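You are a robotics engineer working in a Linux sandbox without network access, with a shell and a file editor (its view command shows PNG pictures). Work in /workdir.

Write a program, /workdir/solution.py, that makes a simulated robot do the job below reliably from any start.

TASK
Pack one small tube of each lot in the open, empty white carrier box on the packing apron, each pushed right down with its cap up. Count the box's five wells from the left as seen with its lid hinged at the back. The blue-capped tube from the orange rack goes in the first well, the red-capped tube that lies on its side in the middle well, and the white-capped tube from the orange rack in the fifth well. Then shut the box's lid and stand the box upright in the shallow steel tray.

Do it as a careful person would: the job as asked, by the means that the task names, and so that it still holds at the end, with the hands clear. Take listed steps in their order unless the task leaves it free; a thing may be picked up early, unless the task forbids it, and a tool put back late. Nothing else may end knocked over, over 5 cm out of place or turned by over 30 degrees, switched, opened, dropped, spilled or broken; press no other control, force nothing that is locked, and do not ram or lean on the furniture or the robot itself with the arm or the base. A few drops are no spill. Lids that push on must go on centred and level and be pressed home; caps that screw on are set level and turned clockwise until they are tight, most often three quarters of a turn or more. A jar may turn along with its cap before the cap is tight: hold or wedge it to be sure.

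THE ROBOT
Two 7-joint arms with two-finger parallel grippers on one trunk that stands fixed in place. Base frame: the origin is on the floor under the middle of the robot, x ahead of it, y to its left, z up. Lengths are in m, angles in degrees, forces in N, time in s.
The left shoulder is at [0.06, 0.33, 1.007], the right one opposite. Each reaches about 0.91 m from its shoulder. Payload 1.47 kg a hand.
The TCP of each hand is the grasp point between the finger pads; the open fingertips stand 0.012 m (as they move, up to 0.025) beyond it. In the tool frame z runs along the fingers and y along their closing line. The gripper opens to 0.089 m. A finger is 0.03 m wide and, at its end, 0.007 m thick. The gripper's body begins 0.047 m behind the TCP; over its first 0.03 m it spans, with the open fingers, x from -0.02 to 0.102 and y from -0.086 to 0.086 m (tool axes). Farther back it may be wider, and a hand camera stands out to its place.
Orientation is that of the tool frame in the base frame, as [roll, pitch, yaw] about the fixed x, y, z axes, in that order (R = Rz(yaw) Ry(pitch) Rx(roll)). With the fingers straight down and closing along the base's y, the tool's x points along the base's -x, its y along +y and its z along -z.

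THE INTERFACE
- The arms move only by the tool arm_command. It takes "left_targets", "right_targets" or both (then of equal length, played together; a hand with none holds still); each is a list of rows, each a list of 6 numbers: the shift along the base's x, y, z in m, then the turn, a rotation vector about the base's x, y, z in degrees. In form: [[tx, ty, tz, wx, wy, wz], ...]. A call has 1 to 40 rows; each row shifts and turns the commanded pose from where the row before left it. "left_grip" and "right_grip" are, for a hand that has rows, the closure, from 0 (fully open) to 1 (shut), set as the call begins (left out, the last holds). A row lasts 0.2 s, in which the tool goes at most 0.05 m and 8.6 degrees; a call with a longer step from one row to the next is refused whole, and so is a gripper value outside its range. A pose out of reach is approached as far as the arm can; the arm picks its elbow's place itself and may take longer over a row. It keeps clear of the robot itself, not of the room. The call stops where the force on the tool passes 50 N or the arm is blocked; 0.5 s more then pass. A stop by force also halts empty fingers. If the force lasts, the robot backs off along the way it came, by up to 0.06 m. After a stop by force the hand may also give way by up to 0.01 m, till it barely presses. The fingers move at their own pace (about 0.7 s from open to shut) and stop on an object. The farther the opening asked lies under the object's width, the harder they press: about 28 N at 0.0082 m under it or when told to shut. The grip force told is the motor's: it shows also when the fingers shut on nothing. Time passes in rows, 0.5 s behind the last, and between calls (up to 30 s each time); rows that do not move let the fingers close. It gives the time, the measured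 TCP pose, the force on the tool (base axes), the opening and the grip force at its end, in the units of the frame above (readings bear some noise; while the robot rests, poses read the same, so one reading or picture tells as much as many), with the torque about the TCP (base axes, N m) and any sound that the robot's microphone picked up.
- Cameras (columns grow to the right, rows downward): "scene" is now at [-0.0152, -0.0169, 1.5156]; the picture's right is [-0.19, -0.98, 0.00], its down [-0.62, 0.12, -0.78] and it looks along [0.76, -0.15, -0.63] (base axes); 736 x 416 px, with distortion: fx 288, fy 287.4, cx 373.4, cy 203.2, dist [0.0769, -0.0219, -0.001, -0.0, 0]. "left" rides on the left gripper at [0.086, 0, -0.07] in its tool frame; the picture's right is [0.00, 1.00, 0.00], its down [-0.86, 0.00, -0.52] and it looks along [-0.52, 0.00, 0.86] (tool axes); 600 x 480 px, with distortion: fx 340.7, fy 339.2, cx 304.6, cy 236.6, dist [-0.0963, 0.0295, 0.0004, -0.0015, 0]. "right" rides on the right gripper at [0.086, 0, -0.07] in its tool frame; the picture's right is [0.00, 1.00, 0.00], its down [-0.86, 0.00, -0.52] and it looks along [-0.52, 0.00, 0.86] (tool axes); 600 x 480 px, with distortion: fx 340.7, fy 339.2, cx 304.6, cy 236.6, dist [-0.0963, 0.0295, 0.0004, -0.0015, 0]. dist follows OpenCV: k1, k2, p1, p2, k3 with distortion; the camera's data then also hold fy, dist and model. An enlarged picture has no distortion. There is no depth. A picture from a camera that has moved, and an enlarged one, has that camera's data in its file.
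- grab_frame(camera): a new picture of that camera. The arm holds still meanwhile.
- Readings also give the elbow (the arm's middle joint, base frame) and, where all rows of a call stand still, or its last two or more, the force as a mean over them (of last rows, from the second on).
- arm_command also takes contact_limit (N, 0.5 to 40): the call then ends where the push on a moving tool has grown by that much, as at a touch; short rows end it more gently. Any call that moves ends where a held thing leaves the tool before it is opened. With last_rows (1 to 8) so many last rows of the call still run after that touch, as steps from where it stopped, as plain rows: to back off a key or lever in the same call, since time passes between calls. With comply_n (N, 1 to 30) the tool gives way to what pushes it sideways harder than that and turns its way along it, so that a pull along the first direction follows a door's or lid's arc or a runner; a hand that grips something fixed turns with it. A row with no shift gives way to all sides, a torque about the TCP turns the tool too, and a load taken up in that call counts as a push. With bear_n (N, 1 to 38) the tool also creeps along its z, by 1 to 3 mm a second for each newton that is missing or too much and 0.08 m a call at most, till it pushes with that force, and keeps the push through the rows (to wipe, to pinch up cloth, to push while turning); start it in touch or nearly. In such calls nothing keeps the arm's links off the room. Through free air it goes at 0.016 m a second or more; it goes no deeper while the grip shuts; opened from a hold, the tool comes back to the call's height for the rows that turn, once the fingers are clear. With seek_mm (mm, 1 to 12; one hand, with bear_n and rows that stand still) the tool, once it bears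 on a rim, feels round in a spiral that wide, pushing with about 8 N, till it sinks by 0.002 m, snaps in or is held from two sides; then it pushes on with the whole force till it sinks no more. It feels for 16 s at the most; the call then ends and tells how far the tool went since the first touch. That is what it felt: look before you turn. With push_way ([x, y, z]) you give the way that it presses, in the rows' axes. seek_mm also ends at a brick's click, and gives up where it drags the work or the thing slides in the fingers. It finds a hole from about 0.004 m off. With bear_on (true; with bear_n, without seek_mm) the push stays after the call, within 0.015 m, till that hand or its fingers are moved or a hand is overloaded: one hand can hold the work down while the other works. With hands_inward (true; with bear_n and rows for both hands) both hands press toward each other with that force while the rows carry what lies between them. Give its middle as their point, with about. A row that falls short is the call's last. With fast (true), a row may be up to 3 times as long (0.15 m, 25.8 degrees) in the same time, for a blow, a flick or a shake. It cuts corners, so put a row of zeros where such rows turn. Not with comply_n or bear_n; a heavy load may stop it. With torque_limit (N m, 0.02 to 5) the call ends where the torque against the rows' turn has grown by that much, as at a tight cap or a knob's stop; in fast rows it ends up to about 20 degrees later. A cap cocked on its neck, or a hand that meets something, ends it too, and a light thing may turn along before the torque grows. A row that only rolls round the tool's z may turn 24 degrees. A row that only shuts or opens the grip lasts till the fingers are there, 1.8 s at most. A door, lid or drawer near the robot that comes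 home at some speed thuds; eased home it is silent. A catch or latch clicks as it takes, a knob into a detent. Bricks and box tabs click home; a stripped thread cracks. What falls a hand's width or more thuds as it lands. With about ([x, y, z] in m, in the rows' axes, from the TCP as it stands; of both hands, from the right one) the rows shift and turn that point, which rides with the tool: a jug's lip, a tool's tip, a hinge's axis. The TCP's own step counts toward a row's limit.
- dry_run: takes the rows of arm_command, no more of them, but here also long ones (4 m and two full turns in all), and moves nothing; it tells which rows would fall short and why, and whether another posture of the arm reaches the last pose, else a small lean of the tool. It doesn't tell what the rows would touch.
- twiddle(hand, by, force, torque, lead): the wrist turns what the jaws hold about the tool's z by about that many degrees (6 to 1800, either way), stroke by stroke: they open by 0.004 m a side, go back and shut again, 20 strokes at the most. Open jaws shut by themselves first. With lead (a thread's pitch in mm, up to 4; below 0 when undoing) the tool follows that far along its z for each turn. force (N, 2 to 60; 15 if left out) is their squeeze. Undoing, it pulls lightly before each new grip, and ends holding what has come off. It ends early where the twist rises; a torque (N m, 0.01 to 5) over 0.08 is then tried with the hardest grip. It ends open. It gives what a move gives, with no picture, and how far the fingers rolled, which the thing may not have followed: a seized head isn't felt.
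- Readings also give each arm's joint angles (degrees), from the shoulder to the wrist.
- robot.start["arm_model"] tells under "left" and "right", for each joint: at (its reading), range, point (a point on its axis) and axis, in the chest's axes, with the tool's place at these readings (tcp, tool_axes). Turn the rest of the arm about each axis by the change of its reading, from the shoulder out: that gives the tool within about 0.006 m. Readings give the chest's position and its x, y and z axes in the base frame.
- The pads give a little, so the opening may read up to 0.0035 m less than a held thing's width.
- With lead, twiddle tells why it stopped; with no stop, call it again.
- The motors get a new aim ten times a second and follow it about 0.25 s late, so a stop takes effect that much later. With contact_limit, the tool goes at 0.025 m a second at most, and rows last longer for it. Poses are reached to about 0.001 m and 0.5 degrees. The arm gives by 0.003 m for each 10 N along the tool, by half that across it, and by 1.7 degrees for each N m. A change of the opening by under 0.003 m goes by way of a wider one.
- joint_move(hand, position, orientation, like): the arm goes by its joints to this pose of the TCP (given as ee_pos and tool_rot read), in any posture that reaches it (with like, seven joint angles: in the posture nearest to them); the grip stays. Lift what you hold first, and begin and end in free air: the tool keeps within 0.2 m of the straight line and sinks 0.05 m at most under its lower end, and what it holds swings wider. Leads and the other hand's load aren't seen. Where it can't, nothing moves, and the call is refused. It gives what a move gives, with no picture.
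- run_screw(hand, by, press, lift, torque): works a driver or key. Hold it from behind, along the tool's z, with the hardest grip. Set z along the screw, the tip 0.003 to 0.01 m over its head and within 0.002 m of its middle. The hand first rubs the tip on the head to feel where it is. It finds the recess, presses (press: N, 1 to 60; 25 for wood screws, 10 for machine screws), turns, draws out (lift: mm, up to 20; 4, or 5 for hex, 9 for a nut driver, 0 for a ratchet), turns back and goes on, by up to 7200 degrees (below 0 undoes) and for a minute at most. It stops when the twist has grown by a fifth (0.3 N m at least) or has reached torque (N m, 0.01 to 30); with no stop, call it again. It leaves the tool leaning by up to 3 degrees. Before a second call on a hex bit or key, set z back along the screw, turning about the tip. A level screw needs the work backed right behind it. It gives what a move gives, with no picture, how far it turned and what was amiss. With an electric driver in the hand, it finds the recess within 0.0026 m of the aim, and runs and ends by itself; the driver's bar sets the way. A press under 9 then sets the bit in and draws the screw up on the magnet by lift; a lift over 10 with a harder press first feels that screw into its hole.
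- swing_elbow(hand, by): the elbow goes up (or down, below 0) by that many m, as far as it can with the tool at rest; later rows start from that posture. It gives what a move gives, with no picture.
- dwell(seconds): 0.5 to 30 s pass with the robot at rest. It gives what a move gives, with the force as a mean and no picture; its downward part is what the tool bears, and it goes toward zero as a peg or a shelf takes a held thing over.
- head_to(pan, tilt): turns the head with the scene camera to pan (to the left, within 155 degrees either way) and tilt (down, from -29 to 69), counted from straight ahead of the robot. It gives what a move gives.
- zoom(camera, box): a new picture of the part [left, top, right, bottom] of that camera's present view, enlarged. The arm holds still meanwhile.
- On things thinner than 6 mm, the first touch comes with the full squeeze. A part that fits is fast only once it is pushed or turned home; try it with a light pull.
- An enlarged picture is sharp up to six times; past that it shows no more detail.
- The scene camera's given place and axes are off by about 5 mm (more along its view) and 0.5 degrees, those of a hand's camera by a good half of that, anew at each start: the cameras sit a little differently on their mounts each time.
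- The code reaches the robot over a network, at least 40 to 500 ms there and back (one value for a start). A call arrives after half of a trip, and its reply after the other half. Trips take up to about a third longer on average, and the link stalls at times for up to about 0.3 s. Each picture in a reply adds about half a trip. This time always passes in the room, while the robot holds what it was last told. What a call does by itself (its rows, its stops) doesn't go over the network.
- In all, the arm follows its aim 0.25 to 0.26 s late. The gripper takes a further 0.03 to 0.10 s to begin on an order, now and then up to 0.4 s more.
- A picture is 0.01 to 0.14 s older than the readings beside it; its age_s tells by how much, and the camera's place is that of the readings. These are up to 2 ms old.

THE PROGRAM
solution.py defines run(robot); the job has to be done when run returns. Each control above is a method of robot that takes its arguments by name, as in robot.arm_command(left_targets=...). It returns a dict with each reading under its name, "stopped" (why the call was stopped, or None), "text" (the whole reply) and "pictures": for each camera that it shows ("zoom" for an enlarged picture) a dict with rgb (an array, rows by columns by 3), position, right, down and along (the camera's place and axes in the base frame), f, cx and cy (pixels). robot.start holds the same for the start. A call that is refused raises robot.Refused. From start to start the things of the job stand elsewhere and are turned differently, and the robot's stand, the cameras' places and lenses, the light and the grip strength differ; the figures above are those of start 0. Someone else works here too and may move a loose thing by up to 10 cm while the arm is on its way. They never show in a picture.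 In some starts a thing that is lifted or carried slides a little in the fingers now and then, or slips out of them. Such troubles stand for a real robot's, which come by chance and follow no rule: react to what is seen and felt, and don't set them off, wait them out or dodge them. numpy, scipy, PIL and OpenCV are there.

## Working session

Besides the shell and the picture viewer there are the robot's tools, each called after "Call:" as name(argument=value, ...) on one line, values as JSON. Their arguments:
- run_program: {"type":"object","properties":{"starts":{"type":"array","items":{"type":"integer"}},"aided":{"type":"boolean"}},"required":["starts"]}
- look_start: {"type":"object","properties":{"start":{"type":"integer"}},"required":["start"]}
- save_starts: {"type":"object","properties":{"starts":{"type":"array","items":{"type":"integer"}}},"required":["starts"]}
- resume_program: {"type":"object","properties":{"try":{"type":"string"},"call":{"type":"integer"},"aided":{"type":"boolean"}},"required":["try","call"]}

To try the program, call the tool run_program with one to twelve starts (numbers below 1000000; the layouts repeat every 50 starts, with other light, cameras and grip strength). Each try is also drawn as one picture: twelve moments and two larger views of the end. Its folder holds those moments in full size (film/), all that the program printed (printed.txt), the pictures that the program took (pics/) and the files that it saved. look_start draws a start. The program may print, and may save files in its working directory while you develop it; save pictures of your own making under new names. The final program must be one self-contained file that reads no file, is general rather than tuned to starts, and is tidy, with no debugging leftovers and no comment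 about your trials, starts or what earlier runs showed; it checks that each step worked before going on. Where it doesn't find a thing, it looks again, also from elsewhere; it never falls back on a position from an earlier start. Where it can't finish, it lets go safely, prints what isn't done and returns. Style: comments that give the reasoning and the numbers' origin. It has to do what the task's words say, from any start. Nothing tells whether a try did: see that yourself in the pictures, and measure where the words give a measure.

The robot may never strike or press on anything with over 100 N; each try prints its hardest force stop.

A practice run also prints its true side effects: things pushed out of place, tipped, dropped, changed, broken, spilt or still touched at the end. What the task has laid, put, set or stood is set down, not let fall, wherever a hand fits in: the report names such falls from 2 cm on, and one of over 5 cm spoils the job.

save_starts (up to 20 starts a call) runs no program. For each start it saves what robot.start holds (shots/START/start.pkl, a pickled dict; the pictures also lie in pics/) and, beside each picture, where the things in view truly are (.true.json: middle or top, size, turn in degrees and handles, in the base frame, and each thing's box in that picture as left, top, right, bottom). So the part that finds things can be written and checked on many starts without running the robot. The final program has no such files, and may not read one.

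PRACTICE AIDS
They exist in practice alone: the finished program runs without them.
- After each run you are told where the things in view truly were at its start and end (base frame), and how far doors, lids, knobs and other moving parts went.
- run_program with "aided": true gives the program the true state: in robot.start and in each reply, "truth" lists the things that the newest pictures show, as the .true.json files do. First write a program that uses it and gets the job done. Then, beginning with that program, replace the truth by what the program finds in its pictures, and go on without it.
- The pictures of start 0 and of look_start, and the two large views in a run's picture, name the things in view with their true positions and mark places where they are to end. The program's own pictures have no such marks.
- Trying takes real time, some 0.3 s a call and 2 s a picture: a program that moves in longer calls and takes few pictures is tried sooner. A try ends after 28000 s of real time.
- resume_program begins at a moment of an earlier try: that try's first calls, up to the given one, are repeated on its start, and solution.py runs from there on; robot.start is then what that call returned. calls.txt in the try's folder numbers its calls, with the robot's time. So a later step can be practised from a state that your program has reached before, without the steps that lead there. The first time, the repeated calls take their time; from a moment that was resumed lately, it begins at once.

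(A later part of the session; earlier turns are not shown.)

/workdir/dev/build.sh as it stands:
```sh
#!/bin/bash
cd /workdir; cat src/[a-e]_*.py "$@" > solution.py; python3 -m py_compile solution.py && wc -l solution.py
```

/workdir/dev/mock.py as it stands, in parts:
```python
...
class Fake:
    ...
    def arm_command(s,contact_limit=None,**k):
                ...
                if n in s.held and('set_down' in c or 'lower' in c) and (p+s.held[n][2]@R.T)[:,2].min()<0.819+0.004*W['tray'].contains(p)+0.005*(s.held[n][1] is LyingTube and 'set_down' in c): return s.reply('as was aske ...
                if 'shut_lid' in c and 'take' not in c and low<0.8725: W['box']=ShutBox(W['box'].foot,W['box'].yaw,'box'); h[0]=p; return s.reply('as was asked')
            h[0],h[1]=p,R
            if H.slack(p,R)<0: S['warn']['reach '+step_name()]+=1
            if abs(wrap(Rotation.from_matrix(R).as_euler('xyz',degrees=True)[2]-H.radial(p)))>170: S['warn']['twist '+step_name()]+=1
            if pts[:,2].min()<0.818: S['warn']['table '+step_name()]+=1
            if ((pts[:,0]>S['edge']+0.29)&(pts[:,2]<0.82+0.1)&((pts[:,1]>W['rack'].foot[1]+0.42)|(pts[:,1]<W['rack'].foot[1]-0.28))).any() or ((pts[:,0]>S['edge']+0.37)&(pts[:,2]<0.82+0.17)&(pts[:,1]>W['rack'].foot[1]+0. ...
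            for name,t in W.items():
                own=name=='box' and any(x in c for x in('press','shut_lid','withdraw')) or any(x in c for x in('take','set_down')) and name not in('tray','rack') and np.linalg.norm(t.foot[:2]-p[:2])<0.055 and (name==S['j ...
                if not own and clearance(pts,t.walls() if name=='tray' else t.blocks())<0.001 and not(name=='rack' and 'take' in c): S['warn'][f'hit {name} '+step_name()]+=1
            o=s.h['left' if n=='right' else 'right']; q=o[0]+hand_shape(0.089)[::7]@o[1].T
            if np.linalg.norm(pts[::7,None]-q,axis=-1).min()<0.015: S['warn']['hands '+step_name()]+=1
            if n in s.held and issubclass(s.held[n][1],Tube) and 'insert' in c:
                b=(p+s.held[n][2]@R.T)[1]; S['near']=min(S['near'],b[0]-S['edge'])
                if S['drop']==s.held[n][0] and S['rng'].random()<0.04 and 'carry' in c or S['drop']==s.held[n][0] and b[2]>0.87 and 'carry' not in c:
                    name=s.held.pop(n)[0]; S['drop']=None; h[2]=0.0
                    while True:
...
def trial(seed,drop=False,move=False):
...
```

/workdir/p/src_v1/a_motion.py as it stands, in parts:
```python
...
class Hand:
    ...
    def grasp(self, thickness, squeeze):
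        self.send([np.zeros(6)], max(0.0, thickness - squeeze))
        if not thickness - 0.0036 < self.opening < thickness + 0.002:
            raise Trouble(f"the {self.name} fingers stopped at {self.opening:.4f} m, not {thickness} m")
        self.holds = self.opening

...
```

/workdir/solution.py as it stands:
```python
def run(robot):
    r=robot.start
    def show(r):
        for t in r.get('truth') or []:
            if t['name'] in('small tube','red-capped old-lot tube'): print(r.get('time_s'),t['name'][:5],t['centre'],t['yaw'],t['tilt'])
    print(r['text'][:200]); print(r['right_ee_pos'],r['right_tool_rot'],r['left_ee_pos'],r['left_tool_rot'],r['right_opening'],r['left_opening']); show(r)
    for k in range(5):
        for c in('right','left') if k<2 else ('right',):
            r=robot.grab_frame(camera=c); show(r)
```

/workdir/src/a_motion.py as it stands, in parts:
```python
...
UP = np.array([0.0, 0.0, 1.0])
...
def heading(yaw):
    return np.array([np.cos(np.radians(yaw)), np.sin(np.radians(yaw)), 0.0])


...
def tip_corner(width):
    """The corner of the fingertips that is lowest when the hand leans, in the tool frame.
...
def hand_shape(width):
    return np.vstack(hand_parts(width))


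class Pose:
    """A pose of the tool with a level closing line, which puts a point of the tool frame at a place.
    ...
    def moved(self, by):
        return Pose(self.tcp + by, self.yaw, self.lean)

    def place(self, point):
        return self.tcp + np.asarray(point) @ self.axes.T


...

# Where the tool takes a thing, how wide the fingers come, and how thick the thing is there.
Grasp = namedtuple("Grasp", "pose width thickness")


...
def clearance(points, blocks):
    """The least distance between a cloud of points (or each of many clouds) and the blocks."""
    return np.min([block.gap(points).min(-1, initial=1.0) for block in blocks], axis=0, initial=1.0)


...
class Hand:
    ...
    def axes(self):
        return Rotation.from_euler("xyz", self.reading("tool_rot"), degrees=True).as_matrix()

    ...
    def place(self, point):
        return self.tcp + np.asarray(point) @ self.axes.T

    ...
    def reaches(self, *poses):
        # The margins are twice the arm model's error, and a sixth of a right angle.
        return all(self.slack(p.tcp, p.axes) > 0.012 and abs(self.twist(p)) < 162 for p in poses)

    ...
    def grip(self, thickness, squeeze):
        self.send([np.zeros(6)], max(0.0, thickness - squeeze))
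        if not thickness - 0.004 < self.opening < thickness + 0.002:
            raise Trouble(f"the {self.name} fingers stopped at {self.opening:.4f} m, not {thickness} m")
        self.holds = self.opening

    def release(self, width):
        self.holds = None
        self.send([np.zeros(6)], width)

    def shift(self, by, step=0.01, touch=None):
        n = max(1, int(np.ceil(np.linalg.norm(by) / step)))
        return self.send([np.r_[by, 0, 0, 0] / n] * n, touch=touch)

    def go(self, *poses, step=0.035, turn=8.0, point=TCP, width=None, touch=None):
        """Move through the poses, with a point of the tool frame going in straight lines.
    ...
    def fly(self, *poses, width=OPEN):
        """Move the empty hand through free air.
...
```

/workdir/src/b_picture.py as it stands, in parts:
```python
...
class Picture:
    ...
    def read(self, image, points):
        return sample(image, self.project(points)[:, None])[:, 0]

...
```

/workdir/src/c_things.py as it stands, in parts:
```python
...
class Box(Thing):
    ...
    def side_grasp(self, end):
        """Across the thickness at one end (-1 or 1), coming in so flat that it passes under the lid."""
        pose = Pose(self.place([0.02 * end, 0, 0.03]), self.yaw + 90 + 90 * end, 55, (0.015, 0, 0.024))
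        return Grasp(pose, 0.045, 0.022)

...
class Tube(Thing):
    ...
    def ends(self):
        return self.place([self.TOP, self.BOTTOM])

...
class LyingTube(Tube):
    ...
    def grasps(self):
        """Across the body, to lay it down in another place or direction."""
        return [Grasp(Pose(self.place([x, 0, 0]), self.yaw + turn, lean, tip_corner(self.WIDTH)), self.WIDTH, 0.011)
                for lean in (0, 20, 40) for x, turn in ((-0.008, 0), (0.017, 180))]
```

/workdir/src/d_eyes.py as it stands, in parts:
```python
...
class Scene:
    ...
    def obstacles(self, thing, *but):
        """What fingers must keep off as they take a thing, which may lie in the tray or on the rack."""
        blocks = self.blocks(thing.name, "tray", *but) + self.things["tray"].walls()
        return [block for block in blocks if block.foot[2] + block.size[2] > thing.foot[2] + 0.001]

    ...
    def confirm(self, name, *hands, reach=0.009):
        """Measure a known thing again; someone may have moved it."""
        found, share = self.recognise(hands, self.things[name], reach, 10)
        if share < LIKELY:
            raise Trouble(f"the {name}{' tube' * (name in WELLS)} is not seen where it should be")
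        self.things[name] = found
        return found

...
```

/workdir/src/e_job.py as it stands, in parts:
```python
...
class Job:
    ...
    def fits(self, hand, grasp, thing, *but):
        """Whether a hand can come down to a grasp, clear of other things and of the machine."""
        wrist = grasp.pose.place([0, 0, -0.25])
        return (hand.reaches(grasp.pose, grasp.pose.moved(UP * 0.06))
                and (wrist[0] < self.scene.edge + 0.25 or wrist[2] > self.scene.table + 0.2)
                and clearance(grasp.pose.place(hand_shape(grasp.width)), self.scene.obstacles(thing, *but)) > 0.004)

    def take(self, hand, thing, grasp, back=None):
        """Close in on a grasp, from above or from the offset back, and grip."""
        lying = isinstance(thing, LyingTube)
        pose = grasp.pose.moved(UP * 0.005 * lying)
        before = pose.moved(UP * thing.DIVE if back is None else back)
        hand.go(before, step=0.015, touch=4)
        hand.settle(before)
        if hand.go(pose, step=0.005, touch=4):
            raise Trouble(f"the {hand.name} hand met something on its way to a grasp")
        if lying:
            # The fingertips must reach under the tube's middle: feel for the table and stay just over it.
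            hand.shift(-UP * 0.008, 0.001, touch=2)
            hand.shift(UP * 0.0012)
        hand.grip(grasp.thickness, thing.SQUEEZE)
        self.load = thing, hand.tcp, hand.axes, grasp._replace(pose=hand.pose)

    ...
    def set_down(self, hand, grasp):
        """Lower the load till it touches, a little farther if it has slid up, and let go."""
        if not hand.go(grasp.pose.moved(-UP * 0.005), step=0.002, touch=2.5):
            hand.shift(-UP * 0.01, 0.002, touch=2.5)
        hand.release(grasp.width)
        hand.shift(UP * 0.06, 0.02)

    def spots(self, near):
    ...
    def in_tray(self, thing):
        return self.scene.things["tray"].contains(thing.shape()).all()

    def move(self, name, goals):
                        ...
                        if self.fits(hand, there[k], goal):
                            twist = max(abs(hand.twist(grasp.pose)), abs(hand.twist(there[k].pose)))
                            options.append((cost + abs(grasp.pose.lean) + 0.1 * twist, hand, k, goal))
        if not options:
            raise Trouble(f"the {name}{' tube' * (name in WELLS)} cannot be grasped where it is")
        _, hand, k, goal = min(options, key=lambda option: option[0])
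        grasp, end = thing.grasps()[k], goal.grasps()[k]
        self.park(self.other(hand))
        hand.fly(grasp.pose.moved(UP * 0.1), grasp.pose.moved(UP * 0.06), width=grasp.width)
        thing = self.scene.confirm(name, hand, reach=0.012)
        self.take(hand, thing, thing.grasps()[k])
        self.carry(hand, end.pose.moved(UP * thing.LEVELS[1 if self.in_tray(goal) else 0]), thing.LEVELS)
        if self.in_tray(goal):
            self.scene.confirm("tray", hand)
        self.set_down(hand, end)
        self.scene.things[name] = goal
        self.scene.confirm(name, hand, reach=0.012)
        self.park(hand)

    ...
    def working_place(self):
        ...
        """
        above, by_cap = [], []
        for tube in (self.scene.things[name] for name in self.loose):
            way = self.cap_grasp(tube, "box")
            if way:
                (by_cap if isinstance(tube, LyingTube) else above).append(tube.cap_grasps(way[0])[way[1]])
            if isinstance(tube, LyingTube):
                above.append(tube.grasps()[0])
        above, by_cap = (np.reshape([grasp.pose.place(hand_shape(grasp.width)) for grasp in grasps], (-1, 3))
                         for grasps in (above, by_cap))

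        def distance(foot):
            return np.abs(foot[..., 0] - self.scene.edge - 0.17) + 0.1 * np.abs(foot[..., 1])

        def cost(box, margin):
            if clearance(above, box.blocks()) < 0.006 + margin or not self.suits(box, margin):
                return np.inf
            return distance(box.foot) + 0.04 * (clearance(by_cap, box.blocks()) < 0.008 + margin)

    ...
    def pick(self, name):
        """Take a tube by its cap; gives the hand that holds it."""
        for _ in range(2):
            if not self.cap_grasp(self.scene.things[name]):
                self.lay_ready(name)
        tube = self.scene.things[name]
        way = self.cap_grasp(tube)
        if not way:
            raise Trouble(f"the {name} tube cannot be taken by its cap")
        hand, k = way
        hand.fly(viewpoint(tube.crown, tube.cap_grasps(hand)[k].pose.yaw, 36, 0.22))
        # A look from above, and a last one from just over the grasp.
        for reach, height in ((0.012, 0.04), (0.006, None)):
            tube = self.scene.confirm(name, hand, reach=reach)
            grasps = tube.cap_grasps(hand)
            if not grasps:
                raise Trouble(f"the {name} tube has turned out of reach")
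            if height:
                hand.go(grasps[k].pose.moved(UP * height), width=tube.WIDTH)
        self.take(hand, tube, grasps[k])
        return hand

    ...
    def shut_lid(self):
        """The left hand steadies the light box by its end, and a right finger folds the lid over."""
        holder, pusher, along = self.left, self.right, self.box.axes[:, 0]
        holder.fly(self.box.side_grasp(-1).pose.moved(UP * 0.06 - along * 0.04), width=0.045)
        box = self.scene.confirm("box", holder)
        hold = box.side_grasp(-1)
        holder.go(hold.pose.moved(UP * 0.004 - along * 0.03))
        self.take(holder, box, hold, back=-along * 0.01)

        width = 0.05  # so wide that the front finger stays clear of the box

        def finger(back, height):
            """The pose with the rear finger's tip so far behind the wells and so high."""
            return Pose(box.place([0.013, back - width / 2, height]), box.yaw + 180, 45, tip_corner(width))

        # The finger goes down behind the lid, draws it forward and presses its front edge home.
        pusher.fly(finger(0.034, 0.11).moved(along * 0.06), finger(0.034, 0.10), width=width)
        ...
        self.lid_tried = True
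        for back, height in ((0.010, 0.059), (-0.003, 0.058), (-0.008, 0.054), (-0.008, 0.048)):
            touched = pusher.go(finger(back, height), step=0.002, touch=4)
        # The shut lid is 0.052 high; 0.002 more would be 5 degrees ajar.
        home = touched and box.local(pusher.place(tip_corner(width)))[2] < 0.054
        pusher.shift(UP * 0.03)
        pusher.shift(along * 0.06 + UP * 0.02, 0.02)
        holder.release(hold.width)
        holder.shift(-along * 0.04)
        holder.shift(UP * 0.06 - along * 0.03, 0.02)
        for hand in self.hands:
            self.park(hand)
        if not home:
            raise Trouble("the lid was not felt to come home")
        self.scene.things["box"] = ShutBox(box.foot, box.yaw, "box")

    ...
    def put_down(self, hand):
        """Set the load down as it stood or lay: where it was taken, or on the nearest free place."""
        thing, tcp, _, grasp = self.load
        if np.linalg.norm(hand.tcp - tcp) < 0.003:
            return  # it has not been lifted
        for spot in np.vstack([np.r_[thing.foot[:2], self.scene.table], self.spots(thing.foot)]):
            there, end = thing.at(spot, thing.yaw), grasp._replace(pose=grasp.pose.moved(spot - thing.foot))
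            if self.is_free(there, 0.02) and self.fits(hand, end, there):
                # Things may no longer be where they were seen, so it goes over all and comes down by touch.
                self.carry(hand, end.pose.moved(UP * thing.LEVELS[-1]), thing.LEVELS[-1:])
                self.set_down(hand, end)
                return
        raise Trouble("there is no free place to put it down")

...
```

```bash
cd /workdir && python3 - <<'E'
def sub(f,a,b):
    s=open(f).read(); assert s.count(a)==1,(f,a,s.count(a)); open(f,'w').write(s.replace(a,b))
sub('src/a_motion.py','''# Where the tool takes a thing, how wide the fingers come, and how thick the thing is there.
Grasp = namedtuple("Grasp", "pose width thickness")
''','''class Grasp(namedtuple("Grasp", "pose width thickness way", defaults=[UP])):
    """Where the tool takes a thing, how wide the fingers come, how thick it is, and the way back out."""

    def off(self, back, up=0.0):
        return self.pose.moved(self.way * back + UP * up)

    def shape(self):
        """The room that the hand needs as it closes in."""
        return np.vstack([self.off(back).place(hand_shape(self.width)) for back in (0.0, 0.03)])
''')
sub('src/c_things.py','return Grasp(pose, 0.045, 0.022)','return Grasp(pose, 0.045, 0.022, -pose.axes[:, 2])')
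f='src/e_job.py'
sub(f,'''        return (hand.reaches(grasp.pose, grasp.pose.moved(UP * 0.06))''','''        return (hand.reaches(grasp.pose, grasp.off(0.04, 0.02))''')
sub(f,'''clearance(grasp.pose.place(hand_shape(grasp.width)), self.scene.obstacles(thing, *but))''','''clearance(grasp.shape(), self.scene.obstacles(thing, *but))''')
sub(f,'''    def take(self, hand, thing, grasp, back=None):
        """Close in on a grasp, from above or from the offset back, and grip."""
        lying = isinstance(thing, LyingTube)
        pose = grasp.pose.moved(UP * 0.005 * lying)
        before = pose.moved(UP * thing.DIVE if back is None else back)
''','''    def take(self, hand, thing, grasp):
        """Close in on a grasp, and grip."""
        lying = isinstance(thing, LyingTube)
        before, pose = (grasp.off(back, 0.005 * lying) for back in (thing.DIVE, 0.0))
''')
sub(f,'''        hand.release(grasp.width)
        hand.shift(UP * 0.06, 0.02)
''','''        hand.release(grasp.width)
        hand.go(grasp.off(0.04), grasp.off(0.04, 0.02), step=0.02)
''')
sub(f,"hand.fly(grasp.pose.moved(UP * 0.1), grasp.pose.moved(UP * 0.06), width=grasp.width)","hand.fly(grasp.off(0.04, 0.06), grasp.off(0.04, 0.02), width=grasp.width)")
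sub(f,'''        above, by_cap = (np.reshape([grasp.pose.place(hand_shape(grasp.width)) for grasp in grasps], (-1, 3))
                         for grasps in (above, by_cap))
''','''        above, by_cap = (np.reshape([grasp.shape() for grasp in grasps], (-1, 3)) for grasps in (above, by_cap))
''')
sub(f,'''        holder.fly(self.box.side_grasp(-1).pose.moved(UP * 0.06 - along * 0.04), width=0.045)
        box = self.scene.confirm("box", holder)
        hold = box.side_grasp(-1)
        holder.go(hold.pose.moved(UP * 0.004 - along * 0.03))
        self.take(holder, box, hold, back=-along * 0.01)
''','''        hold = self.box.side_grasp(-1)
        holder.fly(hold.off(0.05, 0.03), width=hold.width)
        box = self.scene.confirm("box", holder)
        self.take(holder, box, box.side_grasp(-1))
''')
sub(f,'''        holder.shift(-along * 0.04)
        holder.shift(UP * 0.06 - along * 0.03, 0.02)
''','''        holder.go(hold.off(0.05), hold.off(0.08, 0.02), step=0.015)
''')
sub(f,'hand.go(grasps[k].pose.moved(UP * height), width=tube.WIDTH)','hand.go(grasps[k].off(height), width=tube.WIDTH)')
sub(f,'end.pose.moved(UP * thing.LEVELS[1 if self.in_tray(goal) else 0])','end.off(0, thing.LEVELS[1 if self.in_tray(goal) else 0])')
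sub(f,'end.pose.moved(UP * thing.LEVELS[-1])','end.off(0, thing.LEVELS[-1])')
sub(f,'hand.go(grasp.pose.moved(-UP * 0.005), step=0.002, touch=2.5)','hand.go(grasp.off(0, -0.005), step=0.002, touch=2.5)')
E
(python3 dev/mock.py 0 20 > /tmp/a.txt 2>&1 & python3 dev/mock.py 20 40 > /tmp/b.txt 2>&1; wait); cat /tmp/a.txt /tmp/b.txt
```

```text
1 ok e=0.46 bL bR rL wR bR | 0.16,-0.16 near 0.11 {'hit box stage/move/take': 3, 'hit box stage/move/set_down': 1}  cpu 7
2 ok e=0.51 bL bR rL bR wR bR | 0.12,-0.16 0.17,-0.00 near 0.08 {'hit box stage/move/take': 3, 'hit box stage/move/set_down': 1}  cpu 9
17 ok e=0.46 bL bR rL bR wR bR | 0.12,-0.21 0.17,0.02 near 0.08 {'hit box stage/move/take': 3, 'hit box stage/move/set_down': 1}  cpu 16
20 ok, 0 failed
29 ok e=0.51 bL bR rR rR wR bR | 0.16,0.05 near 0.11 {'hit box stage/move/take': 3, 'hit box stage/move/set_down': 1}  cpu 8
31 ok e=0.46 bL bR rL wR bR | 0.17,-0.11 near 0.11 {'hit box stage/move/take': 3, 'hit box stage/move/set_down': 1}  cpu 6
32 ok e=0.51 bL bR rR rR wR bR | 0.16,0.05 near 0.12 {'reach pick/lay_ready/move/park': 1}  cpu 7
33 ok e=0.51 bL bL bR rL bR wR bR | 0.12,-0.16 0.17,0.00 near 0.08 {'hit box stage/move/take': 3}  cpu 14
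14 ok, 0 failed
```

```bash
cd /workdir && sed -i "s/and np.linalg.norm(t.foot\[:2\]-p\[:2\])<0.055/and np.linalg.norm(t.foot[:2]-p[:2])<0.095/" dev/mock.py && (timeout 570 python3 dev/mock.py 0 40 -d > /tmp/a.txt 2>&1 & timeout 570 python3 dev/mock.py 0 45 -m > /tmp/b.txt 2>&1; wait); cut -c1-420 /tmp/a.txt /tmp/b.txt
```

```text
2 ok e=0.51 bL bR rL bR wR wL wR bR | 0.12,-0.16 0.17,0.00 near 0.08 {'reach pick/lay_ready/move/park': 1} ['DROP LyingTube white d=0.095 y=-0.042 z=0.820 yaw 141 rack gap 0.169 tray gap 0.262 box gap 0.041'] cpu 18
6 ok e=0.46 bL bR rL rR wR bR | 0.17,-0.16 near 0.12 {'reach withdraw/park': 1} ['DROP StandingTube red d=0.125 y=-0.027 z=0.820 yaw -163 rack gap 0.160 tray gap 0.236 box gap 0.096'] cpu 8
12 FAIL e=0.46 bL bL bR rL | 0.16,-0.16 near 0.12  ['DROP LyingTube red d=0.119 y=-0.013 z=0.820 yaw -30 rack gap 0.156 tray gap 0.001 box gap 0.089', 'Trouble: the red tube cannot be grasped where it is'] cpu 16
31 ok e=0.46 bL bR rL rL rL wR bR | 0.17,-0.11 near 0.12 {'reach withdraw/park': 2} ['DROP LyingTube red d=0.139 y=-0.020 z=0.820 yaw 49 rack gap 0.127 tray gap 0.192 box gap 0.043'] cpu 13
32 ok e=0.51 bL bR rR rR rR rR wR bR | 0.16,0.05 near 0.11 {'reach pick/lay_ready/move/park': 1} ['DROP LyingTube red d=0.131 y=-0.052 z=0.820 yaw -122 rack gap 0.168 tray gap 0.026 box gap 0.042'] cpu 12
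33 ok e=0.51 bL bL bR rL bR rL rL bR wR bR | 0.12,-0.16 0.15,-0.11 0.17,-0.00 near 0.08 {'reach pick/lay_ready/move/park': 2} ['DROP LyingTube red d=0.119 y=-0.003 z=0.820 yaw 9 rack gap 0.163 tray gap 0.003 box gap 0.104'] cpu 17
33 ok, 1 failed
7 FAIL e=0.51 bL bL bR | 0.15,-0.11 near 0.12  ['MOVED red d=0.231 [ 0.741 -0.026  0.82 ]', 'Trouble: the red tube cannot be grasped where it is'] cpu 14
32 ok e=0.51 bL bR rR rR wR bR | 0.16,0.05 near 0.12 {'reach pick/lay_ready/move/park': 1}  cpu 10
41 ok e=0.46 bL bR rL wR bL | 0.17,-0.11 near 0.11 {'hands stand_in_tray/move/park': 1}  cpu 6
38 ok, 1 failed
```

```bash
cd /workdir && python3 - <<'E'
def sub(f,a,b):
    s=open(f).read(); assert s.count(a)==1,(f,a,s.count(a)); open(f,'w').write(s.replace(a,b))
sub('src/c_things.py','''        """Across the body, to lay it down in another place or direction."""
        return [Grasp(Pose(self.place([x, 0, 0]), self.yaw + turn, lean, tip_corner(self.WIDTH)), self.WIDTH, 0.011)
                for lean in (0, 20, 40) for x, turn in ((-0.008, 0), (0.017, 180))]
''','''        """To lay it down in another place or direction: across the body, or else by both ends."""
        across = [Grasp(Pose(self.place([x, 0, 0]), self.yaw + turn, lean, tip_corner(self.WIDTH)), self.WIDTH, 0.011)
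                  for lean in (0, 20, 40) for x, turn in ((-0.008, 0), (0.017, 180))]
        # With a corner of the fingers at its ends, it can be taken from alongside a wall, or from afar.
        return across + [Grasp(Pose(self.foot - heading(yaw) * back, yaw, lean, tip_corner(0.062)), 0.062, 0.047)
                         for lean, back in ((20, 0.003), (45, 0.0)) for yaw in (self.yaw + 90, self.yaw - 90)]
''')
sub('src/e_job.py','''            # The fingertips must reach under the tube's middle: feel for the table and stay just over it.
            hand.shift(-UP * 0.008, 0.001, touch=2)
            hand.shift(UP * 0.0012)
''','''            # The fingertips must reach under the tube's middle: feel for the table, and stay just
            # over it with what they grow in length as they shut.
            hand.shift(-UP * 0.008, 0.001, touch=2)
            hand.shift(UP * 0.0012 + hand.axes @ (tip_corner(grasp.width) - tip_corner(grasp.thickness)))
''')
E
cat > /tmp/t.py <<'E'
import sys
sys.argv=['x','-v']
exec(open('/workdir/dev/mock.py').read().split("if __name__")[0])
trial(12,True,False); trial(7,False,True)
E
python3 /tmp/t.py
```

```text
12 ok e=0.46 bL bL bR rL rR rL wR bR | 0.16,-0.16 near 0.12  ['DROP LyingTube red d=0.119 y=-0.013 z=0.820 yaw -30 rack gap 0.156 tray gap 0.001 box gap 0.089'] cpu 13
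7 ok e=0.51 bL bL bR rL rL bR wR bR | 0.15,-0.11 0.17,0.00 near 0.12  ['MOVED red d=0.231 [ 0.741 -0.026  0.82 ]'] cpu 9
```

```bash
cd /workdir && dev/build.sh dev/hook.py
```

```text
1553 solution.py
```

Call:
run_program(starts=[1,2,4,5,7,19], aided=true)

```text
start 1: the program ran to its end; ended at 577 s after 375 calls; force stops 0; side effects: none; picture: runs/017_start1/film.png
truly, at the start (base frame, m): small tube middle [0.757, -0.186, 0.846], turned -90.0 degrees; first well of the carrier box in dial pocket 4 top [0.645, 0.098, 0.822], turned -1.0 degrees; racked small tube middle [0.757, -0.108, 0.846], turned -90.0 degrees; last well of the carrier box in dial pocket 4 top [0.705, 0.096, 0.822], turned -1.0 degrees; red-capped old-lot tube middle [0.653, 0.003, 0.826], turned 0.0 degrees; middle well of the carrier box in dial pocket 4 top [0.675, 0.097, 0.822], turned -1.0 degrees; box lid middle [0.675, 0.114, 0.883], turned to 120.0 degrees (shut 0.0, open 115.0); carrier box middle [0.675, 0.097, 0.845], turned -1.0 degrees; steel tray middle [0.577, -0.357, 0.828], turned -107.0 degrees
truly, at the end (base frame, m): small tube middle [0.583, -0.325, 0.849], turned -115.0 degrees; first well of the carrier box in dial pocket 4 top [0.584, -0.326, 0.826], turned -106.0 degrees; racked small tube middle [0.567, -0.384, 0.849], turned -127.0 degrees; last well of the carrier box in dial pocket 4 top [0.567, -0.384, 0.826], turned -106.0 degrees; red-capped old-lot tube middle [0.575, -0.356, 0.849], turned -26.0 degrees; middle well of the carrier box in dial pocket 4 top [0.575, -0.355, 0.826], turned -106.0 degrees; box lid middle [0.573, -0.355, 0.875], turned to 0.3 degrees (shut 0.0, open 115.0); carrier box middle [0.575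, -0.355, 0.849], turned -106.0 degrees; steel tray middle [0.577, -0.357, 0.828], turned -107.0 degrees; check button middle [0.795, 0.399, 0.895], slid to -0.0 (shut 0.0, open 0.004); index button middle [0.795, 0.463, 0.895], slid to -0.0 (shut 0.0, open 0.004); print button middle [0.763, -0.565, 0.9], slid to -0.0 (shut 0.0, open 0.004); reset button middle [0.795, 0.527, 0.895], slid to -0.0 (shut 0.0, open 0.004); label printer middle [0.801, -0.535, 0.857], turned -90.0 degrees; printer lid middle [0.841, -0.535, 0.902], turned to -0.0 degrees (shut 0.0, open 105.0); tube rack middle [0.77, -0.16, 0.831], turned -90.0 degrees
truly, parts that move: box lid turns from 0 (shut) to 115 (open) degrees: 120 at the start, -0 to 120.8 on the way, 0.3 at the end; top drawer slides from 0 (shut) to 340 (open) mm: 0 at the start, 0 to 0 on the way, 0 at the end; check scale tare button slides from 0 (shut) to 2 (open) mm: -0 at the start, -0 to -0 on the way, -0 at the end; print button slides from 0 (shut) to 4 (open) mm: -0 at the start, -0 to -0 on the way, -0 at the end; check button slides from 0 (shut) to 4 (open) mm: -0 at the start, -0 to -0 on the way, -0 at the end; printer lid turns from 0 (shut) to 105 (open) degrees: -0 at the start, -0 to -0 on the way, -0 at the end; box lid turns from 0 (shut) to 115 (open) degrees: 120 at the start, 120 to 120.6 on the way, 120.6 at the end; box lid turns from 0 (shut) to 115 (open) degrees: -0 at the start, -0 to -0 on the way, -0 at the end
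74 Trouble: the left hand did not get where it was sent
164 Trouble: the left hand did not get where it was sent
168 Trouble: the left hand did not get where it was sent
422 Trouble: the left hand did not get where it was sent
577 Done: the three tubes are packed, and the shut box stands in the tray.

start 2: the program ran to its end; ended at 533 s after 285 calls; force stops 0; side effects: none; picture: runs/017_start2/film.png
truly, at the start (base frame, m): small tube middle [0.807, -0.186, 0.846], turned -90.0 degrees; first well of the carrier box in dial pocket 4 top [0.683, 0.077, 0.822], turned 56.0 degrees; racked small tube middle [0.807, -0.108, 0.846], turned -90.0 degrees; last well of the carrier box in dial pocket 4 top [0.717, 0.127, 0.822], turned 56.0 degrees; red-capped old-lot tube middle [0.703, 0.003, 0.826], turned 0.0 degrees; middle well of the carrier box in dial pocket 4 top [0.7, 0.102, 0.822], turned 56.0 degrees; box lid middle [0.686, 0.111, 0.883], turned to 120.0 degrees (shut 0.0, open 115.0); carrier box middle [0.7, 0.102, 0.845], turned 56.0 degrees; steel tray middle [0.632, -0.402, 0.828], turned 54.0 degrees
truly, at the end (base frame, m): small tube middle [0.649, -0.38, 0.849], turned -137.0 degrees; first well of the carrier box in dial pocket 4 top [0.649, -0.379, 0.826], turned -127.0 degrees; racked small tube middle [0.613, -0.428, 0.849], turned -142.0 degrees; last well of the carrier box in dial pocket 4 top [0.613, -0.427, 0.826], turned -127.0 degrees; red-capped old-lot tube middle [0.63, -0.403, 0.849], turned -53.0 degrees; middle well of the carrier box in dial pocket 4 top [0.631, -0.403, 0.826], turned -127.0 degrees; box lid middle [0.629, -0.401, 0.875], turned to 0.1 degrees (shut 0.0, open 115.0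); carrier box middle [0.631, -0.403, 0.849], turned -127.0 degrees; steel tray middle [0.632, -0.402, 0.828], turned 54.0 degrees; check button middle [0.846, 0.398, 0.895], slid to -0.0 (shut 0.0, open 0.004); index button middle [0.846, 0.463, 0.895], slid to -0.0 (shut 0.0, open 0.004); reset button middle [0.846, 0.527, 0.895], slid to -0.0 (shut 0.0, open 0.004); emergency stop button middle [0.85, 0.591, 0.916], slid to 0.0 (shut 0.0, open 0.007); label printer middle [0.851, -0.535, 0.857], turned -90.0 degrees; tube rack middle [0.82, -0.16, 0.831], turned -90.0 degrees; printer lid middle [0.891, -0.535, 0.902], turned to -0.0 degrees (shut 0.0, open 105.0)
truly, parts that move: box lid turns from 0 (shut) to 115 (open) degrees: 120 at the start, -0 to 120.4 on the way, 0.1 at the end; print button slides from 0 (shut) to 4 (open) mm: -0 at the start, -0 to -0 on the way, -0 at the end; printer lid turns from 0 (shut) to 105 (open) degrees: -0 at the start, -0 to -0 on the way, -0 at the end; box lid turns from 0 (shut) to 115 (open) degrees: 120 at the start, 120 to 120 on the way, 120 at the end; top drawer slides from 0 (shut) to 340 (open) mm: 0 at the start, 0 to 0 on the way, 0 at the end; check button slides from 0 (shut) to 4 (open) mm: -0 at the start, -0 to -0 on the way, -0 at the end; box lid turns from 0 (shut) to 115 (open) degrees: -0 at the start, -0 to -0 on the way, -0 at the end; index button slides from 0 (shut) to 4 (open) mm: -0 at the start, -0 to -0 on the way, -0 at the end
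533 Done: the three tubes are packed, and the shut box stands in the tray.

start 4: the program ran to its end; ended at 561 s after 331 calls; force stops 0; side effects: none; picture: runs/017_start4/film.png
truly, at the start (base frame, m): small tube middle [0.807, -0.186, 0.846], turned -90.0 degrees; first well of the carrier box in dial pocket 4 top [0.689, 0.065, 0.822], turned 17.0 degrees; racked small tube middle [0.807, -0.108, 0.846], turned -90.0 degrees; last well of the carrier box in dial pocket 4 top [0.747, 0.083, 0.822], turned 17.0 degrees; red-capped old-lot tube middle [0.703, 0.003, 0.826], turned 0.0 degrees; middle well of the carrier box in dial pocket 4 top [0.718, 0.074, 0.822], turned 17.0 degrees; box lid middle [0.713, 0.09, 0.883], turned to 120.0 degrees (shut 0.0, open 115.0); carrier box middle [0.718, 0.074, 0.845], turned 17.0 degrees; steel tray middle [0.567, -0.182, 0.828], turned -81.0 degrees
truly, at the end (base frame, m): small tube middle [0.807, -0.186, 0.846], turned -90.0 degrees; first well of the carrier box in dial pocket 4 top [0.689, 0.065, 0.822], turned 17.0 degrees; racked small tube middle [0.807, -0.108, 0.846], turned -90.0 degrees; last well of the carrier box in dial pocket 4 top [0.747, 0.083, 0.822], turned 17.0 degrees; red-capped old-lot tube middle [0.703, 0.003, 0.826], turned 0.0 degrees; middle well of the carrier box in dial pocket 4 top [0.718, 0.074, 0.822], turned 17.0 degrees; box lid middle [0.713, 0.09, 0.883], turned to 120.0 degrees (shut 0.0, open 115.0); carrier box middle [0.718, 0.074, 0.845], turned 17.0 degrees; steel tray middle [0.567, -0.182, 0.828], turned -81.0 degrees; check button middle [0.846, 0.398, 0.895], slid to -0.0 (shut 0.0, open 0.004); index button middle [0.846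, 0.463, 0.895], slid to -0.0 (shut 0.0, open 0.004); print button middle [0.813, -0.565, 0.9], slid to -0.0 (shut 0.0, open 0.004); reset button middle [0.846, 0.527, 0.895], slid to -0.0 (shut 0.0, open 0.004); emergency stop button middle [0.85, 0.591, 0.916], slid to 0.0 (shut 0.0, open 0.007); label printer middle [0.851, -0.535, 0.857], turned -90.0 degrees; printer lid middle [0.891, -0.535, 0.902], turned to -0.0 degrees (shut 0.0, open 105.0)
truly, parts that move: box lid turns from 0 (shut) to 115 (open) degrees: 120 at the start, 120 to 120 on the way, 120 at the end; print button slides from 0 (shut) to 4 (open) mm: -0 at the start, -0 to -0 on the way, -0 at the end; printer lid turns from 0 (shut) to 105 (open) degrees: -0 at the start, -0 to -0 on the way, -0 at the end; box lid turns from 0 (shut) to 115 (open) degrees: 120 at the start, 120 to 120 on the way, 120 at the end; top drawer slides from 0 (shut) to 340 (open) mm: 0 at the start, 0 to 0 on the way, 0 at the end; check button slides from 0 (shut) to 4 (open) mm: -0 at the start, -0 to -0 on the way, -0 at the end; box lid turns from 0 (shut) to 115 (open) degrees: -0 at the start, -0 to -0 on the way, -0 at the end; index button slides from 0 (shut) to 4 (open) mm: -0 at the start, -0 to -0 on the way, -0 at the end
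65 Trouble: the box is not seen where it should be
150 Trouble: the box is not seen where it should be
216 Trouble: the box is not seen where it should be
283 Trouble: the box is not seen where it should be
351 Trouble: the box is not seen where it should be
418 Trouble: the box is not seen where it should be
486 Trouble: the box is not seen where it should be
552 Trouble: the box is not seen where it should be
561 Not done: the blue-capped tube is not packed; the red-capped tube is not packed; the white-capped tube is not

start 5: the program ran to its end; ended at 460 s after 269 calls; force stops 0; side effects: none; picture: runs/017_start5/film.png
truly, at the start (base frame, m): small tube middle [0.757, -0.236, 0.846], turned -90.0 degrees; first well of the carrier box in dial pocket 4 top [0.662, 0.06, 0.822], turned 42.0 degrees; racked small tube middle [0.757, -0.158, 0.846], turned -90.0 degrees; last well of the carrier box in dial pocket 4 top [0.706, 0.1, 0.822], turned 42.0 degrees; red-capped old-lot tube middle [0.653, -0.047, 0.826], turned 0.0 degrees; middle well of the carrier box in dial pocket 4 top [0.684, 0.08, 0.822], turned 42.0 degrees; box lid middle [0.673, 0.093, 0.883], turned to 120.0 degrees (shut 0.0, open 115.0); carrier box middle [0.684, 0.08, 0.845], turned 42.0 degrees; steel tray middle [0.559, -0.09, 0.828], turned 98.0 degrees; tube rack middle [0.77, -0.21, 0.831], turned -90.0 degrees
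truly, at the end (base frame, m): small tube middle [0.556, -0.06, 0.849], turned -83.0 degrees; first well of the carrier box in dial pocket 4 top [0.556, -0.06, 0.826], turned -83.0 degrees; racked small tube middle [0.564, -0.119, 0.849], turned -94.0 degrees; last well of the carrier box in dial pocket 4 top [0.564, -0.119, 0.826], turned -83.0 degrees; red-capped old-lot tube middle [0.56, -0.089, 0.849], turned -4.0 degrees; middle well of the carrier box in dial pocket 4 top [0.56, -0.09, 0.826], turned -83.0 degrees; box lid middle [0.558, -0.09, 0.875], turned to 0.0 degrees (shut 0.0, open 115.0); carrier box middle [0.56, -0.09, 0.849], turned -83.0 degrees; steel tray middle [0.559, -0.09, 0.828], turned 98.0 degrees; check button middle [0.796, 0.348, 0.895], slid to -0.0 (shut 0.0, open 0.004); index button middle [0.796, 0.413, 0.895], slid to -0.0 (shut 0.0, open 0.004); reset button middle [0.796, 0.477, 0.895], slid to -0.0 (shut 0.0, open 0.004); emergency stop button middle [0.8, 0.541, 0.916], slid to 0.0 (shut 0.0, open 0.007); print button middle [0.763, -0.615, 0.9], slid to -0.0 (shut 0.0, open 0.004); tube rack middle [0.77, -0.21, 0.831], turned -90.0 degrees; feeder switch middle [0.886, 0.413, 0.901], turned to 0.0 degrees (shut 0.0, open 90.0)
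truly, parts that move: box lid turns from 0 (shut) to 115 (open) degrees: 120 at the start, -0 to 120.1 on the way, 0 at the end; check button slides from 0 (shut) to 4 (open) mm: -0 at the start, -0 to -0 on the way, -0 at the end; index button slides from 0 (shut) to 4 (open) mm: -0 at the start, -0 to -0 on the way, -0 at the end; print button slides from 0 (shut) to 4 (open) mm: -0 at the start, -0 to -0 on the way, -0 at the end; check scale tare button slides from 0 (shut) to 2 (open) mm: -0 at the start, -0 to -0 on the way, -0 at the end; printer lid turns from 0 (shut) to 105 (open) degrees: -0 at the start, -0 to -0 on the way, -0 at the end; box lid turns from 0 (shut) to 115 (open) degrees: 120 at the start, 120 to 120 on the way, 120 at the end; top drawer slides from 0 (shut) to 340 (open) mm: 0 at the start, 0 to 0 on the way, 0 at the end
460 Done: the three tubes are packed, and the shut box stands in the tray.

start 7: the program ran to its end; ended at 613 s after 409 calls; force stops 0; side effects: none; picture: runs/017_start7/film.png
truly, at the start (base frame, m): small tube middle [0.807, -0.136, 0.846], turned -90.0 degrees; first well of the carrier box in dial pocket 4 top [0.7, 0.109, 0.822], turned 18.0 degrees; racked small tube middle [0.807, -0.058, 0.846], turned -90.0 degrees; last well of the carrier box in dial pocket 4 top [0.758, 0.127, 0.822], turned 18.0 degrees; red-capped old-lot tube middle [0.703, 0.053, 0.826], turned 0.0 degrees; middle well of the carrier box in dial pocket 4 top [0.729, 0.118, 0.822], turned 18.0 degrees; box lid middle [0.724, 0.134, 0.883], turned to 120.0 degrees (shut 0.0, open 115.0); carrier box middle [0.729, 0.118, 0.845], turned 18.0 degrees; steel tray middle [0.732, -0.267, 0.828],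 turned 159.0 degrees
truly, at the end (base frame, m): small tube middle [0.759, -0.276, 0.849], turned 145.0 degrees; first well of the carrier box in dial pocket 4 top [0.759, -0.276, 0.826], turned 160.0 degrees; racked small tube middle [0.704, -0.256, 0.849], turned 137.0 degrees; last well of the carrier box in dial pocket 4 top [0.703, -0.255, 0.826], turned 160.0 degrees; red-capped old-lot tube middle [0.73, -0.266, 0.849], turned -132.0 degrees; middle well of the carrier box in dial pocket 4 top [0.731, -0.266, 0.826], turned 160.0 degrees; box lid middle [0.732, -0.264, 0.875], turned to -0.0 degrees (shut 0.0, open 115.0); carrier box middle [0.731, -0.266, 0.849], turned 160.0 degrees; steel tray middle [0.732, -0.267, 0.828], turned 159.0 degrees; print button middle [0.813, -0.515, 0.9], slid to -0.0 (shut 0.0, open 0.004); check button middle [0.846, 0.448, 0.895], slid to -0.0 (shut 0.0, open 0.004); index button middle [0.846, 0.513, 0.895], slid to -0.0 (shut 0.0, open 0.004); label printer middle [0.851, -0.485, 0.857], turned -90.0 degrees; reset button middle [0.846, 0.577, 0.895], slid to -0.0 (shut 0.0, open 0.004); printer lid middle [0.891, -0.485, 0.902], turned to -0.0 degrees (shut 0.0, open 105.0)
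truly, parts that move: box lid turns from 0 (shut) to 115 (open) degrees: 120 at the start, -0 to 120.3 on the way, -0 at the end; print button slides from 0 (shut) to 4 (open) mm: -0 at the start, -0 to -0 on the way, -0 at the end; printer lid turns from 0 (shut) to 105 (open) degrees: -0 at the start, -0 to -0 on the way, -0 at the end; box lid turns from 0 (shut) to 115 (open) degrees: 120 at the start, 120 to 120 on the way, 120 at the end; top drawer slides from 0 (shut) to 340 (open) mm: 0 at the start, 0 to 0 on the way, 0 at the end; box lid turns from 0 (shut) to 115 (open) degrees: -0 at the start, -0 to -0 on the way, -0 at the end; check button slides from 0 (shut) to 4 (open) mm: -0 at the start, -0 to -0 on the way, -0 at the end; box lid turns from 0 (shut) to 115 (open) degrees: 120.1 at the start, 120.1 to 120.1 on the way, 120.1 at the end
63 Trouble: the box is not seen where it should be
146 Trouble: the box is not seen where it should be
613 Done: the three tubes are packed, and the shut box stands in the tray.

start 19: the program ran to its end; ended at 791 s after 489 calls; force stops 0; side effects: none; picture: runs/017_start19/film.png
truly, at the start (base frame, m): small tube middle [0.707, -0.236, 0.846], turned -90.0 degrees; first well of the carrier box in dial pocket 4 top [0.623, 0.126, 0.822], turned -115.0 degrees; racked small tube middle [0.707, -0.158, 0.846], turned -90.0 degrees; last well of the carrier box in dial pocket 4 top [0.598, 0.072, 0.822], turned -115.0 degrees; red-capped old-lot tube middle [0.603, -0.047, 0.826], turned 0.0 degrees; middle well of the carrier box in dial pocket 4 top [0.61, 0.099, 0.822], turned -115.0 degrees; box lid middle [0.625, 0.092, 0.883], turned to 120.0 degrees (shut 0.0,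 open 115.0); carrier box middle [0.61, 0.099, 0.845], turned -115.0 degrees; steel tray middle [0.499, -0.358, 0.828], turned 27.0 degrees; print button middle [0.713, -0.615, 0.9], slid to -0.0 (shut 0.0, open 0.004)
truly, at the end (base frame, m): small tube middle [0.578, -0.181, 0.845], turned -91.0 degrees; first well of the carrier box in dial pocket 4 top [0.579, -0.181, 0.822], turned -90.0 degrees; racked small tube middle [0.707, -0.158, 0.846], turned -90.0 degrees; last well of the carrier box in dial pocket 4 top [0.579, -0.241, 0.822], turned -90.0 degrees; red-capped old-lot tube middle [0.71, -0.069, 0.826], turned 9.0 degrees; middle well of the carrier box in dial pocket 4 top [0.579, -0.211, 0.822], turned -90.0 degrees; box lid middle [0.596, -0.211, 0.883], turned to 120.1 degrees (shut 0.0, open 115.0); carrier box middle [0.579, -0.211, 0.845], turned -90.0 degrees; steel tray middle [0.499, -0.358, 0.828], turned 27.0 degrees; check button middle [0.746, 0.348, 0.895], slid to -0.0 (shut 0.0, open 0.004); index button middle [0.746, 0.413, 0.895], slid to -0.0 (shut 0.0, open 0.004); reset button middle [0.746, 0.477, 0.895], slid to -0.0 (shut 0.0, open 0.004); emergency stop button middle [0.75, 0.541, 0.916], slid to 0.0 (shut 0.0, open 0.007); print button middle [0.713, -0.615, 0.9], slid to -0.0 (shut 0.0, open 0.004); tube rack middle [0.72, -0.21, 0.831], turned -90.0 degrees; feeder switch middle [0.836, 0.413, 0.901], turned to 0.0 degrees (shut 0.0, open 90.0)
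truly, parts that move: box lid turns from 0 (shut) to 115 (open) degrees: 120 at the start, 120 to 120.1 on the way, 120.1 at the end; print button slides from 0 (shut) to 4 (open) mm: -0 at the start, -0 to -0 on the way, -0 at the end; index button slides from 0 (shut) to 4 (open) mm: -0 at the start, -0 to -0 on the way, -0 at the end; top drawer slides from 0 (shut) to 340 (open) mm: 0 at the start, 0 to 0 on the way, 0 at the end; check scale tare button slides from 0 (shut) to 2 (open) mm: -0 at the start, -0 to -0 on the way, -0 at the end; check button slides from 0 (shut) to 4 (open) mm: -0 at the start, -0 to -0 on the way, -0 at the end; gauge needle turns from 0 (shut) to 270 (open) degrees: 162 at the start, 162 to 162 on the way, 162 at the end; printer lid turns from 0 (shut) to 105 (open) degrees: -0 at the start, -0 to -0 on the way, -0 at the end
200 Trouble: the left hand lost what it held
276 Trouble: the right fingers stopped at 0.0001 m, not 0.011 m
362 Trouble: the right hand met something on its way to a grasp
452 Trouble: the right hand met something on its way to a grasp
538 Trouble: the right hand met something on its way to a grasp
625 Trouble: the right hand met something on its way to a grasp
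708 Trouble: the right hand met something on its way to a grasp
783 Trouble: the right hand met something on its way to a grasp
791 Not done: the red-capped tube is not packed; the white-capped tube is not packed; the lid is not known to be s
```

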